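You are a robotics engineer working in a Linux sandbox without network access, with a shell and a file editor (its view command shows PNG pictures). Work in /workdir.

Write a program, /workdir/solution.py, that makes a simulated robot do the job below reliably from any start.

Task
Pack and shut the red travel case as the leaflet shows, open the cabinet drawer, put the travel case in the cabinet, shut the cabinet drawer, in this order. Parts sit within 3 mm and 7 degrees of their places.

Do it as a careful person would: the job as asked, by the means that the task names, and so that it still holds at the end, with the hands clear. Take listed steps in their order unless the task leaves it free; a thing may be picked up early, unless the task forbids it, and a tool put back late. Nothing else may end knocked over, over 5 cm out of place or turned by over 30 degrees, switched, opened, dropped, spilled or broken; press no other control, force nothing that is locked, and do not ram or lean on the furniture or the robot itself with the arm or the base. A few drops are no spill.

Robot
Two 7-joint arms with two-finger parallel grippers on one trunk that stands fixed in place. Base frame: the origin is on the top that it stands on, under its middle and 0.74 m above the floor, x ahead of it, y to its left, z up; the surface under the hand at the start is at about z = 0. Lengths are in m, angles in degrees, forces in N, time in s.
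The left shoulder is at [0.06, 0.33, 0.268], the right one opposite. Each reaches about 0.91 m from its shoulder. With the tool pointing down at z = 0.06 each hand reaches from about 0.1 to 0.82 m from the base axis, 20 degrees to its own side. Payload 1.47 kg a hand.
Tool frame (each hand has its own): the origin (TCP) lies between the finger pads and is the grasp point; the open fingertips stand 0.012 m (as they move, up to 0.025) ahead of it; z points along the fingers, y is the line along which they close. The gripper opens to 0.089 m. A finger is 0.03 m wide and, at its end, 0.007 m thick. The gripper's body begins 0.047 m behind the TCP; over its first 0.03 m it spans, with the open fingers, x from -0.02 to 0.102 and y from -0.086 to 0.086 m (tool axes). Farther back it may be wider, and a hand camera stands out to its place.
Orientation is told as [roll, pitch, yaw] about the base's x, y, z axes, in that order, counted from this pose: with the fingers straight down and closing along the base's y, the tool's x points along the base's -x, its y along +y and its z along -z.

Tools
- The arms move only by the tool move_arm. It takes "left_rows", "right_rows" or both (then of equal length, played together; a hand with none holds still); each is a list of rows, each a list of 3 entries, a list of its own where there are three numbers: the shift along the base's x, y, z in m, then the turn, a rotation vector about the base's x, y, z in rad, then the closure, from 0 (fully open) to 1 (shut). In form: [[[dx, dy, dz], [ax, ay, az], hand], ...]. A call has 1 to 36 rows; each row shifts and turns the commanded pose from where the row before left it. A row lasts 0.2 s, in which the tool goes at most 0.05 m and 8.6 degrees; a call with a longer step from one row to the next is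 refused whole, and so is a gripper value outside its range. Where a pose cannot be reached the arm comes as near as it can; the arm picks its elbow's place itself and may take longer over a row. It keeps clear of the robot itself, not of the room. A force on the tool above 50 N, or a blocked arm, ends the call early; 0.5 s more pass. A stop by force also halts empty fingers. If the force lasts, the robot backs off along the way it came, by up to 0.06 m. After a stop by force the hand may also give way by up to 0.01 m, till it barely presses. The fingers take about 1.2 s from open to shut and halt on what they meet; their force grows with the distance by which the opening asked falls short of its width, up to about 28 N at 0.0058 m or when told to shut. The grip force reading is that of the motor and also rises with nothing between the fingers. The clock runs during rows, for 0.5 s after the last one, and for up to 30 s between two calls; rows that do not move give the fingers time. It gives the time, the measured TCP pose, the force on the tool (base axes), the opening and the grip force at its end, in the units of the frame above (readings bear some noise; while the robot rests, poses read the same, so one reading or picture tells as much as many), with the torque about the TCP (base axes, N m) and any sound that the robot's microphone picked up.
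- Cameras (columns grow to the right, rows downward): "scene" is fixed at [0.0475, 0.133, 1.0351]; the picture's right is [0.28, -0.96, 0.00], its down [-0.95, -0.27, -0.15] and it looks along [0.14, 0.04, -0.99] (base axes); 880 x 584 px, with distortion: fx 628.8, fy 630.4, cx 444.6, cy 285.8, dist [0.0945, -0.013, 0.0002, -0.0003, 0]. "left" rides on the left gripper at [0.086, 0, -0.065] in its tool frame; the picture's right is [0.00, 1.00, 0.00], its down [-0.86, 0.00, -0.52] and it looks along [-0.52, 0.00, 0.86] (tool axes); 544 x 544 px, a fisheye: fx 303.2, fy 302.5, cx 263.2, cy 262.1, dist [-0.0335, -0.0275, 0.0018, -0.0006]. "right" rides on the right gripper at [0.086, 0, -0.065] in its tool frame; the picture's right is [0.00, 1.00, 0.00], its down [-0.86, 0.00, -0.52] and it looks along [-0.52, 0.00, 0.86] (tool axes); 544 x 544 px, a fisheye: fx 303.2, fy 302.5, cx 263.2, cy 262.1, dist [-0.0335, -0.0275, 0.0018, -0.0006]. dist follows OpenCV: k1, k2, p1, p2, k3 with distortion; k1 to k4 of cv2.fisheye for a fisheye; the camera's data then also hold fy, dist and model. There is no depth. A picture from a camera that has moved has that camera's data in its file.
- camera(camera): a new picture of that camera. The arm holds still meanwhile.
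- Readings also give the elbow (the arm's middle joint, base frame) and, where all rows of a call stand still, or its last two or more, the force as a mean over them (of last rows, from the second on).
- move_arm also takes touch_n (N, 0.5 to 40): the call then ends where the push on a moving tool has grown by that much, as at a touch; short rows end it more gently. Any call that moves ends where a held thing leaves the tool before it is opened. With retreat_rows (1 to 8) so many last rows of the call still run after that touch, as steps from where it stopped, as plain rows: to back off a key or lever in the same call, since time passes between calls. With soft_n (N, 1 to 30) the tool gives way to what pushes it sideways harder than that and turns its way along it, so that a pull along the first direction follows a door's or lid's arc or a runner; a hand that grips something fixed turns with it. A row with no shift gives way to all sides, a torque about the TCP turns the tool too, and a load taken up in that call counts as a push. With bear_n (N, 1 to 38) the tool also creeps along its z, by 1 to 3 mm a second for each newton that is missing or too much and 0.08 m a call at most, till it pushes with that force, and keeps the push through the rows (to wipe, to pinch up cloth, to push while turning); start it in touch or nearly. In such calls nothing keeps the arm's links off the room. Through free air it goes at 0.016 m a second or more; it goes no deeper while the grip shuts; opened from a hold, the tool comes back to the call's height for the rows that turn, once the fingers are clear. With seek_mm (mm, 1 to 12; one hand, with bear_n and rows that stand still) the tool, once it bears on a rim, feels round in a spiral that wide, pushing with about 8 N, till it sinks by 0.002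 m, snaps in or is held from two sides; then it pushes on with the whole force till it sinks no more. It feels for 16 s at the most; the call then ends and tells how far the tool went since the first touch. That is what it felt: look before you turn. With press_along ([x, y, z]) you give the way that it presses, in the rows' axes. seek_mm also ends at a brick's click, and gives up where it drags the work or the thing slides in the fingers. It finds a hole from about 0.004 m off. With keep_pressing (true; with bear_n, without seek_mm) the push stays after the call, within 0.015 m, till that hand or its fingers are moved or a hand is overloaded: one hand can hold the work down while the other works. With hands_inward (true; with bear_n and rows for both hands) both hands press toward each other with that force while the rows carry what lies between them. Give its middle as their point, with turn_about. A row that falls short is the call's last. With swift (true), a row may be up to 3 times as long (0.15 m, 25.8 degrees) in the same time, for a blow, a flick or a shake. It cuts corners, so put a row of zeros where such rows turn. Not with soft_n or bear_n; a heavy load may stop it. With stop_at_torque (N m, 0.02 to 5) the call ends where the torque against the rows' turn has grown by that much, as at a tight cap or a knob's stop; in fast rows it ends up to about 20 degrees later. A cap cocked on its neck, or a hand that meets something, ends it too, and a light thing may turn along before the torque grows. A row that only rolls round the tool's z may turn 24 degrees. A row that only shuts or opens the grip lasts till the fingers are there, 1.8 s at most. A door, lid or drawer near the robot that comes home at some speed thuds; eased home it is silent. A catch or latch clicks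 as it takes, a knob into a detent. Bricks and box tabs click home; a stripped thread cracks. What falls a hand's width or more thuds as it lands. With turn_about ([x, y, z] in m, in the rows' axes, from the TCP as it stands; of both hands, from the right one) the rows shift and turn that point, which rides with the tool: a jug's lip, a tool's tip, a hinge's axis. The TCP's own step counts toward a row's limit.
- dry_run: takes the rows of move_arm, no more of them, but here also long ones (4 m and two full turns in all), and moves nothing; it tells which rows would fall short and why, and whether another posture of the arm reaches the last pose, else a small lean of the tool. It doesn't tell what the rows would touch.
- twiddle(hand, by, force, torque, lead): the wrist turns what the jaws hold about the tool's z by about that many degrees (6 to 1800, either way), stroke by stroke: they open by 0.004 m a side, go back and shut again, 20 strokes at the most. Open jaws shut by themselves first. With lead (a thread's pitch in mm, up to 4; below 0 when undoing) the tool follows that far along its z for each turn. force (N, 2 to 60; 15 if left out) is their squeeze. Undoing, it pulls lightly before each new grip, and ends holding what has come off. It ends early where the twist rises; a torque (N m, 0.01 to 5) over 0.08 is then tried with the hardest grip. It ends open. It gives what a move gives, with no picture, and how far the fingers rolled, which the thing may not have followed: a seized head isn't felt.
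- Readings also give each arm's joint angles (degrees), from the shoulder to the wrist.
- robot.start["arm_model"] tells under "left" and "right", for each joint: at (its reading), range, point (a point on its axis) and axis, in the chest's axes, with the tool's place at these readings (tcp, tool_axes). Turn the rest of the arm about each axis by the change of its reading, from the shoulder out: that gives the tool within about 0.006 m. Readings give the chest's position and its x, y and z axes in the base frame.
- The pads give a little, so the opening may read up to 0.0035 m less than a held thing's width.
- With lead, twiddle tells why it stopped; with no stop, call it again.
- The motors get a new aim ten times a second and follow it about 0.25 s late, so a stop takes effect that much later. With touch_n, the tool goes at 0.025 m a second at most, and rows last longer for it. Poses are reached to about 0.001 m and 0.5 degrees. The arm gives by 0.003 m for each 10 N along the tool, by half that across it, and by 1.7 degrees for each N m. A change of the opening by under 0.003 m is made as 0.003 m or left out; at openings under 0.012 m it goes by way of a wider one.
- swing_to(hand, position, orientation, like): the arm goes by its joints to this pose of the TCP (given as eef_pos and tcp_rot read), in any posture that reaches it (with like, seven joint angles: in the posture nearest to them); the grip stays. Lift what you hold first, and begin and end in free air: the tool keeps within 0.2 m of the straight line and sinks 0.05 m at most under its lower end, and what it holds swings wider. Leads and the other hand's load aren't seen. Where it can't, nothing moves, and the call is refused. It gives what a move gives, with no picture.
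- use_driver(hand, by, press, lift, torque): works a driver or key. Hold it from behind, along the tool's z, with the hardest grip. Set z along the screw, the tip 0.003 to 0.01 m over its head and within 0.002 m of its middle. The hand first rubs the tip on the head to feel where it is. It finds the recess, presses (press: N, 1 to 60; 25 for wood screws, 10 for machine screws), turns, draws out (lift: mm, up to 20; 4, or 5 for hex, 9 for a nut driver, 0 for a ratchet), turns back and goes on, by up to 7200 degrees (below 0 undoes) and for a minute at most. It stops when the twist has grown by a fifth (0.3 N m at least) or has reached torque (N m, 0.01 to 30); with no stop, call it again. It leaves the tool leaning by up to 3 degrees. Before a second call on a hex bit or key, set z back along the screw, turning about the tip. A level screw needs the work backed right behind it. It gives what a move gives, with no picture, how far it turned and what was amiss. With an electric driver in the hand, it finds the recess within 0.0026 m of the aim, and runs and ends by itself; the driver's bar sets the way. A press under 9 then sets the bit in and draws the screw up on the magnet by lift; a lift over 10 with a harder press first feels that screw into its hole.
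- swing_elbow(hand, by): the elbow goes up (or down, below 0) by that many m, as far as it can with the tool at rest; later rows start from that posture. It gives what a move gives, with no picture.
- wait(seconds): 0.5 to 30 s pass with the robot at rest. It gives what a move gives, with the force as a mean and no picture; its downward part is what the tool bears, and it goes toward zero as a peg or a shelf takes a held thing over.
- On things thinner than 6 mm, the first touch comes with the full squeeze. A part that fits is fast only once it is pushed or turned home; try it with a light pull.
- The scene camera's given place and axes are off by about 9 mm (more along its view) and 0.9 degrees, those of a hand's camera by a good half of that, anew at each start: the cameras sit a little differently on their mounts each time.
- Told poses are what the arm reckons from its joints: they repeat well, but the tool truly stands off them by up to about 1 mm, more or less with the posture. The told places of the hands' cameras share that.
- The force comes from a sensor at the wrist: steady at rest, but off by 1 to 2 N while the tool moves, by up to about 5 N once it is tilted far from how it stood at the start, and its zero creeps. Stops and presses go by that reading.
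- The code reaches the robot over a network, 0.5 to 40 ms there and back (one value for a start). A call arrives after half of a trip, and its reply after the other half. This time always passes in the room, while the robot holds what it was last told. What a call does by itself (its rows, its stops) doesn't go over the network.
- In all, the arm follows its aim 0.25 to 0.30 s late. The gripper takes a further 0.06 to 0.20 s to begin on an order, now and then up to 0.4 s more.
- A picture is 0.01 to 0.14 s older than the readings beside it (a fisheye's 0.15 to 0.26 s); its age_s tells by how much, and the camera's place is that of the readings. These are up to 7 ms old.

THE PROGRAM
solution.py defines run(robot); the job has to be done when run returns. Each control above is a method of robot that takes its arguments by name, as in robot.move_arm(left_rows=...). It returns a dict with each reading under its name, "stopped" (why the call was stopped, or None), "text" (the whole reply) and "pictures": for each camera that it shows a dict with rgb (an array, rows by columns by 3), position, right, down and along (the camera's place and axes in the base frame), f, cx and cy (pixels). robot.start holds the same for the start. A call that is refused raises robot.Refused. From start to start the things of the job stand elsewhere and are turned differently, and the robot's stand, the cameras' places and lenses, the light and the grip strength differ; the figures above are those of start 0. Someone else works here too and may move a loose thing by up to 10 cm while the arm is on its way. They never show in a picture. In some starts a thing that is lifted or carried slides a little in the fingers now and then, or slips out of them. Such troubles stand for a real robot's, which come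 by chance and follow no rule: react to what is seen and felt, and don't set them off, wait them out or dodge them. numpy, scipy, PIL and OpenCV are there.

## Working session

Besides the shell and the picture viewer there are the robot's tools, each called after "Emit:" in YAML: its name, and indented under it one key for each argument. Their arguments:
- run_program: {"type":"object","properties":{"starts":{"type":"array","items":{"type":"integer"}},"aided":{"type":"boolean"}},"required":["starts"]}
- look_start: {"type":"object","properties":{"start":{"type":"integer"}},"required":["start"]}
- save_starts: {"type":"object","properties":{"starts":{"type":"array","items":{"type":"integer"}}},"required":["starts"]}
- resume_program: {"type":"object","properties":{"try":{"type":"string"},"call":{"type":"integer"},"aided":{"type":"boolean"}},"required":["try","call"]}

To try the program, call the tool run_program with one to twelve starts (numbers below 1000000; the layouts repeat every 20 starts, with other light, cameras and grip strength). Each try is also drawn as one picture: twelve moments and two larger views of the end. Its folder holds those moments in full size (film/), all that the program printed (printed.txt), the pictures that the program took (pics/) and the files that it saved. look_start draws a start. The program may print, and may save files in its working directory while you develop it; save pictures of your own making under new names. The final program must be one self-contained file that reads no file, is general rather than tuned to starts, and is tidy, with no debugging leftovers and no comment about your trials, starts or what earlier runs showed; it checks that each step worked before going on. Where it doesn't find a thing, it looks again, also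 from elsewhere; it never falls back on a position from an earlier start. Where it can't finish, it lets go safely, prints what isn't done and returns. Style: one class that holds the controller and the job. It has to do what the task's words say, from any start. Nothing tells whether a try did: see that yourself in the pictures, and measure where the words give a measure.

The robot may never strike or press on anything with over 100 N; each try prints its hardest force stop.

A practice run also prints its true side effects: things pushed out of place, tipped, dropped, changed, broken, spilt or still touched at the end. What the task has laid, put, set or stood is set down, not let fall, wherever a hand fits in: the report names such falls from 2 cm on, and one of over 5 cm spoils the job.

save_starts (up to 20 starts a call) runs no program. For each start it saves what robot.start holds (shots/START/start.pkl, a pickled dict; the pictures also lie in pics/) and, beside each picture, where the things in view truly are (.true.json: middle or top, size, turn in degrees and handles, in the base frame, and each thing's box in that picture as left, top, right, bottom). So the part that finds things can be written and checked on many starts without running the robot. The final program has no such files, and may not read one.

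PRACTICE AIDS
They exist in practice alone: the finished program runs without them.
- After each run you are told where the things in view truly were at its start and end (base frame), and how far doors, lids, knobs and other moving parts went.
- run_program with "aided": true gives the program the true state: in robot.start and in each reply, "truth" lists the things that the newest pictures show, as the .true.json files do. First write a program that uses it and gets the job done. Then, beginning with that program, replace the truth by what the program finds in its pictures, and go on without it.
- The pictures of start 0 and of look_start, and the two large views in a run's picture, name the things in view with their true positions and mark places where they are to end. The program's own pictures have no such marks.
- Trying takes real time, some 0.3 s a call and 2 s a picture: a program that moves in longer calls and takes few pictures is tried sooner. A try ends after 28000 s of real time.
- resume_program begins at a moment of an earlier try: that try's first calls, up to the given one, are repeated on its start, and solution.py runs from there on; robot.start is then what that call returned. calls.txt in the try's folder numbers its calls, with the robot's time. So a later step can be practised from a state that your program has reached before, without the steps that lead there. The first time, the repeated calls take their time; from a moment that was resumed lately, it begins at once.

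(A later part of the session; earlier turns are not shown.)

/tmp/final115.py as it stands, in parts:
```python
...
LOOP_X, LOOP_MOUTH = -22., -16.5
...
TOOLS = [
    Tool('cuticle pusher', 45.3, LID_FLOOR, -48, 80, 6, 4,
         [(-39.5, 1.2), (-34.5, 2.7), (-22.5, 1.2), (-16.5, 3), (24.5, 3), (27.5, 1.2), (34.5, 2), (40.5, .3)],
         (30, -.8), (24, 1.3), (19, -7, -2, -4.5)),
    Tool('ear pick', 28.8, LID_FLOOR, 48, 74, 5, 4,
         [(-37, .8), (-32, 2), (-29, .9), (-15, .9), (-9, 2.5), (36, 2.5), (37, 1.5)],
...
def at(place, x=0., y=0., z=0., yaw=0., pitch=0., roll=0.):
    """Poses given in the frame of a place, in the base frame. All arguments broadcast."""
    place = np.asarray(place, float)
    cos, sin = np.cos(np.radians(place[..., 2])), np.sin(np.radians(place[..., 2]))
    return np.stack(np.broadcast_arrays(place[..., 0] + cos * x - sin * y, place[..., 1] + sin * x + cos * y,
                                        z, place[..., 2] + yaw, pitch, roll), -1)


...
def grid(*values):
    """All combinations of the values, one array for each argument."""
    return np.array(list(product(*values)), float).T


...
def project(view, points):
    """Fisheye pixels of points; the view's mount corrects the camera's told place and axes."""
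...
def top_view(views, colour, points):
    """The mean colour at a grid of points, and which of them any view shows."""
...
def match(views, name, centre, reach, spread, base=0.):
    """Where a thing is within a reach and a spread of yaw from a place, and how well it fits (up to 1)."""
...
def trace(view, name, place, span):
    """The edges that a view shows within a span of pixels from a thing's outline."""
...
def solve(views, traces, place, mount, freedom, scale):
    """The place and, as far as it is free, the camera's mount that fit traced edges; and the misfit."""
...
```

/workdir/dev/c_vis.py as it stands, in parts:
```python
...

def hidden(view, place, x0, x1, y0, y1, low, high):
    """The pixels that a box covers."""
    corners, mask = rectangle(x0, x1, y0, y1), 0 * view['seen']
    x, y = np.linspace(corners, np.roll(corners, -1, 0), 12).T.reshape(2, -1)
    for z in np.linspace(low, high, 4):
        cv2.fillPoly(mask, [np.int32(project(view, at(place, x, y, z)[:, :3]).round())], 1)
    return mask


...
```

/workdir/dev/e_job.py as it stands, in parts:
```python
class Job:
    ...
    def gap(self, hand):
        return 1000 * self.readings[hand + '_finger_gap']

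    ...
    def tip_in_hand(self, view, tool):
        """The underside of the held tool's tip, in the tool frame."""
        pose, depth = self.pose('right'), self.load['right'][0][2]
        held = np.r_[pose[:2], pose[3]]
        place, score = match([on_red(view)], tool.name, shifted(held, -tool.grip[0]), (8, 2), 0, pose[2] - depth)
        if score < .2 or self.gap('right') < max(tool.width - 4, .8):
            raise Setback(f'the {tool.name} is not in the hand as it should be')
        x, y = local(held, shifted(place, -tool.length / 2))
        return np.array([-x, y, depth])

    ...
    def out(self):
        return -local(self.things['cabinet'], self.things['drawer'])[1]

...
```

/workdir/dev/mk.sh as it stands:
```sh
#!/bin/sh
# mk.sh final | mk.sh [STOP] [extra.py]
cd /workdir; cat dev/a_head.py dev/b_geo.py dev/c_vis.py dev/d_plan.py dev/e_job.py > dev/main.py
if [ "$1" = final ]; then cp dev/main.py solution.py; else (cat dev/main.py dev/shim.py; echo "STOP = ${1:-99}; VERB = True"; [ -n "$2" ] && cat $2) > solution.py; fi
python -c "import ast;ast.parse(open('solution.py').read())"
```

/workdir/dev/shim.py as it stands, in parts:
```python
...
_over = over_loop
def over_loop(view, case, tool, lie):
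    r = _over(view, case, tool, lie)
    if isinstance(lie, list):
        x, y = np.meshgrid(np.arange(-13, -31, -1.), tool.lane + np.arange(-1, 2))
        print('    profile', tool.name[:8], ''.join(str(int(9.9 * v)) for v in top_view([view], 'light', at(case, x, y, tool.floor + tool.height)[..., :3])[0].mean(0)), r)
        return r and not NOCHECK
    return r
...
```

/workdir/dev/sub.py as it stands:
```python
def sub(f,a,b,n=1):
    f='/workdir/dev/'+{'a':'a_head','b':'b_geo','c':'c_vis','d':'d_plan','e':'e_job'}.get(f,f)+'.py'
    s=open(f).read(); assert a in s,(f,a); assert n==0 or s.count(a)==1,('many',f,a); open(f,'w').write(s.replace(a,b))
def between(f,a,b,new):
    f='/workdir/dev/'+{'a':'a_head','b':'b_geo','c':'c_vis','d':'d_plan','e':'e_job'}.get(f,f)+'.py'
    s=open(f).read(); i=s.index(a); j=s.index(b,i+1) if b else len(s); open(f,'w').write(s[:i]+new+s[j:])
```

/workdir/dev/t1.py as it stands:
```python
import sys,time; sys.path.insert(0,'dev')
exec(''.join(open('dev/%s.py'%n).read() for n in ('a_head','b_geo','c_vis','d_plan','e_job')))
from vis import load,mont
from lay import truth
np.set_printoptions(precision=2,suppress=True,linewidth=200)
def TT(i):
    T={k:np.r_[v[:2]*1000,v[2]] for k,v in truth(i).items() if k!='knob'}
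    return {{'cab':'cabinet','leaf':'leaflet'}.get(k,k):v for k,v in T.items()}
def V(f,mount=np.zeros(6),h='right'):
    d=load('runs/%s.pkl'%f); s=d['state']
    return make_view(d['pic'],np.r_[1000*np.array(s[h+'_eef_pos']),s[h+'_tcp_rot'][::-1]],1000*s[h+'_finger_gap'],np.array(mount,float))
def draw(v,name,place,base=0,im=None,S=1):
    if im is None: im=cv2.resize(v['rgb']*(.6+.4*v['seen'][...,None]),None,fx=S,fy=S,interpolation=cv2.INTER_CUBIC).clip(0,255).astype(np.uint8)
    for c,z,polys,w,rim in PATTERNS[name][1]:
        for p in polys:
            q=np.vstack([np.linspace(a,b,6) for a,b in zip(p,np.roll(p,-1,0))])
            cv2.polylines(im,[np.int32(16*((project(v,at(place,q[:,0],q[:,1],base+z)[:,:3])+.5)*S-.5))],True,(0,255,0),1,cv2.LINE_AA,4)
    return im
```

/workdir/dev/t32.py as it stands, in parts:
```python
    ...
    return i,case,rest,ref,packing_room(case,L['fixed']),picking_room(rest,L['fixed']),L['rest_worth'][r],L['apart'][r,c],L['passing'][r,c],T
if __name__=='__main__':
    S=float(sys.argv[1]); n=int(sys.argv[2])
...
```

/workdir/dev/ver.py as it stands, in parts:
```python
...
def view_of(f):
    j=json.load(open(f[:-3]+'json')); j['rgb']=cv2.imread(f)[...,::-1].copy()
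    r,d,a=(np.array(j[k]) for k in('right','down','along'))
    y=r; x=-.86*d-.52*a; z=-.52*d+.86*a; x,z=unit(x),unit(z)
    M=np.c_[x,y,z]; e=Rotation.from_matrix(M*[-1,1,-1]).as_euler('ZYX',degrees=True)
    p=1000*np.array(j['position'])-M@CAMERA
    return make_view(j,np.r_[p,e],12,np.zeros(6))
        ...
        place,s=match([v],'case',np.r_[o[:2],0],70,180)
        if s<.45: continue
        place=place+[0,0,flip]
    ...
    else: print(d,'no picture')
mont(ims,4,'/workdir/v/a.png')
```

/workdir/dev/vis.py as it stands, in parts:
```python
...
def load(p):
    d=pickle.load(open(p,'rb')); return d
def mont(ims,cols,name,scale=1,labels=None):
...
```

```bash
cd /workdir && python - <<'E'
exec(open('dev/sub.py').read())
sub('e',"if score < .2 or self.gap('right') < max(tool.width - 4, .8):","if score < .1 or self.gap('right') < max(tool.width - 4, .8):")
import glob,re,numpy as np
v=[]
for f in sorted(glob.glob('/workdir/runs/*/log.txt')):
    if int(f.split('/')[3][:3])<60: continue
    for l in open(f):
        if l.strip().startswith('solve'): v.append((float(l.split()[-1]),f.split('/')[3]))
v.sort(); print(len(v),v[-8:],v[len(v)//2])
E
sed -i 's/if s<.45: continue/if s<.25: continue/' dev/ver.py; python dev/ver.py 115 214
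cat > dev/t33.py <<'E'
s=open('dev/ver.py').read(); exec(s[:s.index('ims=[]')])
R=[]
for d in sorted(glob.glob('runs/115_start*')+glob.glob('runs/100_start*')):
    files=sorted(glob.glob(d+'/pics/*_right.png'),key=lambda f:int(f.split('/')[-1].split('_')[0]))[::-1]; n=0; vals=[]
    for f in files[:40]:
        v=view_of(f); o=v['origin']
        if not 150<o[2]<168: continue
        place,s=match([v],'case',np.r_[o[:2],-110],70,45)
        if s<.25: continue
        mount=np.zeros(6)
        for span in (12,6,3,2):
            e=trace({**v,'mount':mount},'case',place,span); place,mount,mis=solve([v],[e],place,mount,1,max(.5,span/5))
        v['mount']=mount
        x,y=np.meshgrid(LOOP_X+np.arange(-2.5,3),np.arange(-1,2))
        vals.append([top_view([v],'light',at(place,x,y+t.lane,t.floor+t.height)[...,:3])[0].mean() for t in TOOLS]); n+=1
        if n>5: break
    print(d,n,np.max(vals,0).round(2).tolist())
E
python dev/t33.py
```

```text
290 [(0.33, '073_start58'), (0.33, '087_start116'), (0.33, '087_start117'), (0.33, '088_start125'), (0.33, '089_start133'), (0.35, '067_start25'), (0.37, '074_start67'), (0.42, '111_start154')] (0.24, '089_start137')
115_start214 654_right.png -0.8 -0.4 -2.0 |  0.8 -0.8  0.5 |  0.4  0.8  1.0 |  0.8 -0.4  0.0 |  1.6  1.2  0.0 |  1.6  0.8  1.0  max 2.0 mm 2.0 deg
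runs/100_start200 6 [0.009999999776482582, 0.03999999910593033, 0.0, 0.10000000149011612, 0.09000000357627869, 0.15000000596046448]
runs/100_start201 6 [0.0, 0.0, 0.0, 0.0, 0.0, 0.0]
runs/100_start202 2 [0.0, 0.0, 0.2800000011920929, 0.0, 0.0, 0.0]
runs/100_start203 6 [0.0, 0.0, 0.0, 0.0, 0.0, 0.0]
runs/100_start204 6 [0.07000000029802322, 0.10000000149011612, 0.07000000029802322, 0.3499999940395355, 0.4099999964237213, 0.3799999952316284]
runs/100_start205 6 [0.009999999776482582, 0.029999999329447746, 0.0, 0.0, 0.0, 0.0]
runs/100_start206 6 [0.019999999552965164, 0.10000000149011612, 0.0, 0.07000000029802322, 0.009999999776482582, 0.07999999821186066]
runs/100_start207 6 [0.0, 0.0, 0.0, 0.009999999776482582, 0.029999999329447746, 0.03999999910593033]
runs/100_start208 6 [0.0, 0.009999999776482582, 0.0, 0.029999999329447746, 0.019999999552965164, 0.05999999865889549]
runs/100_start209 6 [0.0, 0.0, 0.0, 0.029999999329447746, 0.019999999552965164, 0.03999999910593033]
runs/100_start210 6 [0.0, 0.0, 0.0, 0.009999999776482582, 0.009999999776482582, 0.029999999329447746]Traceback (most recent call last):
  File "/workdir/dev/t33.py", line 17, in <module>
    print(d,n,np.max(vals,0).round(2).tolist())
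              ~~~~~~^^^^^^^^
    return _wrapreduction(a, np.maximum, 'max', axis, None, out,
                          keepdims=keepdims, initial=initial, where=where)
    return ufunc.reduce(obj, axis, dtype, out, **passkwargs)
           ~~~~~~~~~~~~^^^^^^^^^^^^^^^^^^^^^^^^^^^^^^^^^^^^^
ValueError: zero-size array to reduction operation maximum which has no identity
```

```bash
cd /workdir && cat runs/100_start204/printed.txt | cut -c1-150; cat > dev/t33.py <<'E'
s=open('dev/ver.py').read(); exec(s[:s.index('ims=[]')])
import pickle
from multiprocessing import Pool
def one(d):
    files=sorted(glob.glob(d+'/pics/*_right.png'),key=lambda f:int(f.split('/')[-1].split('_')[0]))[::-1]; out=[]
    for f in files[:34]:
        v=view_of(f); o=v['origin']
        if not 150<o[2]<168: continue
        place,s=match([v],'case',np.r_[o[:2],-110],70,45)
        if s<.25: continue
        mount=np.zeros(6)
        for span in (12,6,3,2):
            e=trace({**v,'mount':mount},'case',place,span); place,mount,mis=solve([v],[e],place,mount,1,max(.5,span/5))
        out.append((f,place,mount))
        if len(out)>7: break
    return out
if __name__=='__main__':
    with Pool(2) as p: R=sum(p.map(one,sorted(glob.glob('runs/115_start*')+glob.glob('runs/100_start*'))),[])
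    pickle.dump(R,open('dev/packed.pkl','wb')); print(len(R))
E
OMP_NUM_THREADS=1 python dev/t33.py; cat > dev/t34.py <<'E'
s=open('dev/ver.py').read(); exec(s[:s.index('ims=[]')])
import pickle
R=pickle.load(open('dev/packed.pkl','rb')); L=[]
for f,place,mount in R:
    v=view_of(f); v['mount']=mount
    x,y=np.meshgrid(LOOP_X+np.arange(-2.5,3),np.arange(-1,2))
    vals=[float(top_view([v],'light',at(place,x,y+t.lane,t.floor+t.height)[...,:3])[0].mean()) for t in TOOLS]
    yy,xx=np.mgrid[-60:60:1/2.6,-74:50:1/2.6]
    im=cv2.remap(v['rgb'],project(v,at(place,xx,-yy,10.)[...,:3]).astype(np.float32),None,cv2.INTER_CUBIC)
    cv2.putText(im,f.split('start')[1].replace('/pics/',' ')[:-10]+' %.2f'%max(vals),(130,20),0,.6,(255,255,0),2)
    L.append((max(vals),f,np.round(vals,2),im))
L.sort(key=lambda e:-e[0])
for e in L[:12]: print(e[1],e[2].tolist())
mont([e[3] for e in L[:8]],4,'/workdir/v/a.png')
E
python dev/t34.py
```

```text
pack the cuticle pusher: the left arm stopped: out of reach
pack the cuticle pusher: the left arm stopped: out of reach
pack the cuticle pusher: the left arm stopped: out of reach
pack the cuticle pusher: the left arm stopped: out of reach
pack the cuticle pusher: the left arm stopped: out of reach
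pack the cuticle pusher: the left arm stopped: out of reach
pack the cuticle pusher: the left arm stopped: out of reach
pack the cuticle pusher: the left arm stopped: out of reach
Not done: pack the cuticle pusher, pack the ear pick, pack the nail file, pack the fingernail clipper, pack the toenail clipper, pack the tweezers, ch
176
runs/100_start204/pics/216_right.png [0.07, 0.1, 0.07, 0.35, 0.41, 0.38]
runs/100_start204/pics/297_right.png [0.07, 0.09, 0.07, 0.34, 0.4, 0.38]
runs/100_start204/pics/257_right.png [0.06, 0.08, 0.07, 0.34, 0.38, 0.38]
runs/100_start204/pics/172_right.png [0.02, 0.05, 0.02, 0.21, 0.29, 0.26]
runs/115_start219/pics/878_right.png [0.0, 0.02, 0.0, 0.11, 0.18, 0.24]
runs/115_start218/pics/842_right.png [0.03, 0.07, 0.0, 0.12, 0.13, 0.16]
runs/100_start200/pics/811_right.png [0.01, 0.04, 0.0, 0.1, 0.09, 0.15]
runs/115_start218/pics/846_right.png [0.02, 0.06, 0.0, 0.1, 0.09, 0.14]
runs/115_start219/pics/882_right.png [0.0, 0.01, 0.0, 0.04, 0.11, 0.13]
runs/115_start219/pics/886_right.png [0.0, 0.0, 0.0, 0.03, 0.06, 0.11]
runs/115_start218/pics/850_right.png [0.01, 0.04, 0.0, 0.05, 0.04, 0.11]
runs/100_start206/pics/576_right.png [0.02, 0.1, 0.0, 0.07, 0.01, 0.08]
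```

View /workdir/v/a.png

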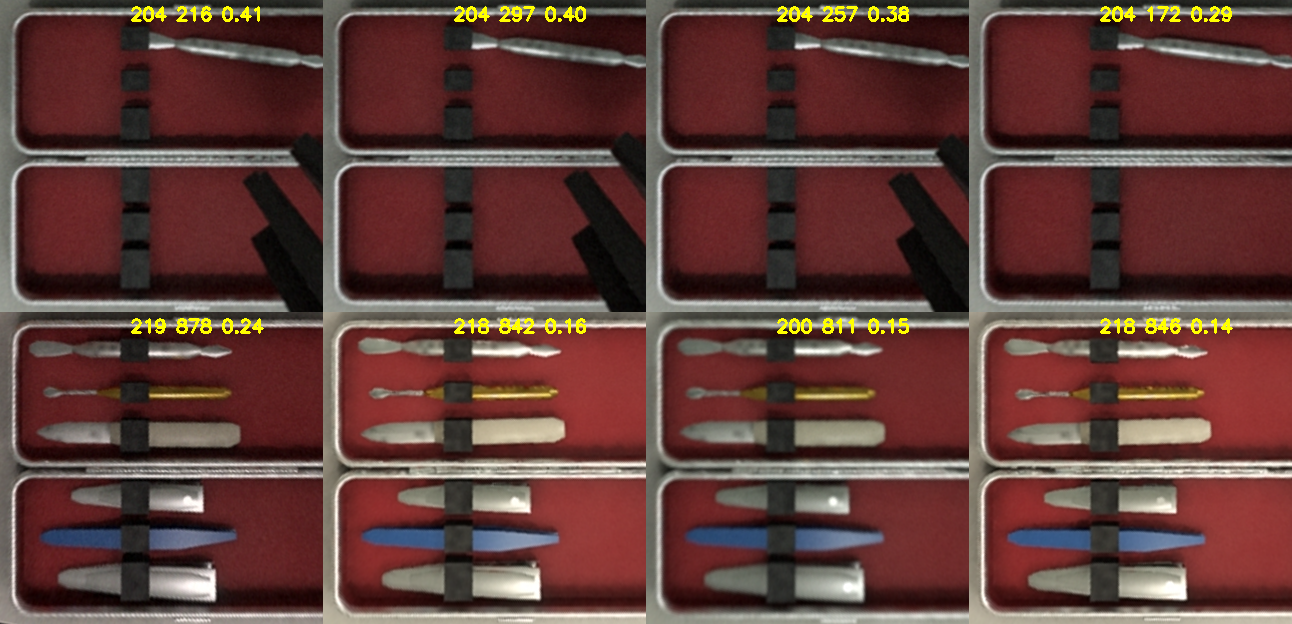

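```bash
cd /workdir && python - <<'E'
exec(open('dev/sub.py').read())
between('c','def over_loop','def hidden','''def over_loop(view, case, tool, lie):
    """Whether a tool that lies so in the case is on top of its loop, which makes that lighter than its neighbours."""
    middle = np.clip(lie[1] + (LOOP_X - lie[0]) * np.tan(np.radians(lie[2])) - tool.lane, -4.5, 4.5) + tool.lane
    lanes = [middle] + [other.lane for other in TOOLS if other.floor == tool.floor]
    x, y = grid(LOOP_X + np.arange(-2.5, 3), (-1, 0, 1))
    points = at(case, x, np.add.outer(lanes, y), tool.floor + tool.height)[..., :3]
    own, *loops = top_view([view], 'light', points)[0].mean(1)
    return own - np.median(loops) > .38


''')
E
cat > dev/t35.py <<'E'
s=open('dev/ver.py').read(); exec(s[:s.index('ims=[]')])
import pickle
c=open('dev/c_vis.py').read(); exec(c[c.index('def over_loop'):c.index('def hidden')].replace(' > .38',''))
R=pickle.load(open('dev/packed.pkl','rb')); L=[]
for f,place,mount in R:
    v=view_of(f); v['mount']=mount
    L.append((max(over_loop(v,place,t,[LOOP_X,t.lane+d,0]) for t in TOOLS for d in(-1.5,0,1.5)),f))
print(sorted(L)[-6:])
E
python dev/t35.py; grep -n "over_loop" dev/shim.py dev/x_*.py | head; grep -h "over_loop" runs/11[0-4]*/log.txt | sort | uniq -c | sort -k3 | tail -5
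```

```text
[(np.float32(0.069072396), 'runs/100_start204/pics/297_right.png'), (np.float32(0.071993075), 'runs/100_start204/pics/216_right.png'), (np.float32(0.07708106), 'runs/100_start204/pics/257_right.png'), (np.float32(0.07829568), 'runs/115_start219/pics/886_right.png'), (np.float32(0.08666144), 'runs/100_start206/pics/576_right.png'), (np.float32(0.11512169), 'runs/115_start219/pics/878_right.png')]
dev/shim.py:27:_over = over_loop
dev/shim.py:28:def over_loop(view, case, tool, lie):
```

```bash
cd /workdir && sed -i 's/np.median(loops) > .38/np.median(loops) > .35/' dev/c_vis.py && sed -n 20,36p dev/shim.py; dev/mk.sh; awk 'length>119' dev/main.py
```

```text
    return r
_stray = find_stray
def find_stray(views, tool, centre, reach, *a):
    r = _stray(views, tool, centre, reach, *a); print('    stray', reach, r[0], '%.2f' % r[1]); return r
_unl = unlikeness
def unlikeness(*a):
    r = _unl(*a); print('   unlike %.3f' % r); return r
_over = over_loop
def over_loop(view, case, tool, lie):
    r = _over(view, case, tool, lie)
    if isinstance(lie, list):
        x, y = np.meshgrid(np.arange(-13, -31, -1.), tool.lane + np.arange(-1, 2))
        print('    profile', tool.name[:8], ''.join(str(int(9.9 * v)) for v in top_view([view], 'light', at(case, x, y, tool.floor + tool.height)[..., :3])[0].mean(0)), r)
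        return r and not NOCHECK
    return r
NOCHECK = False
class Counting:
```

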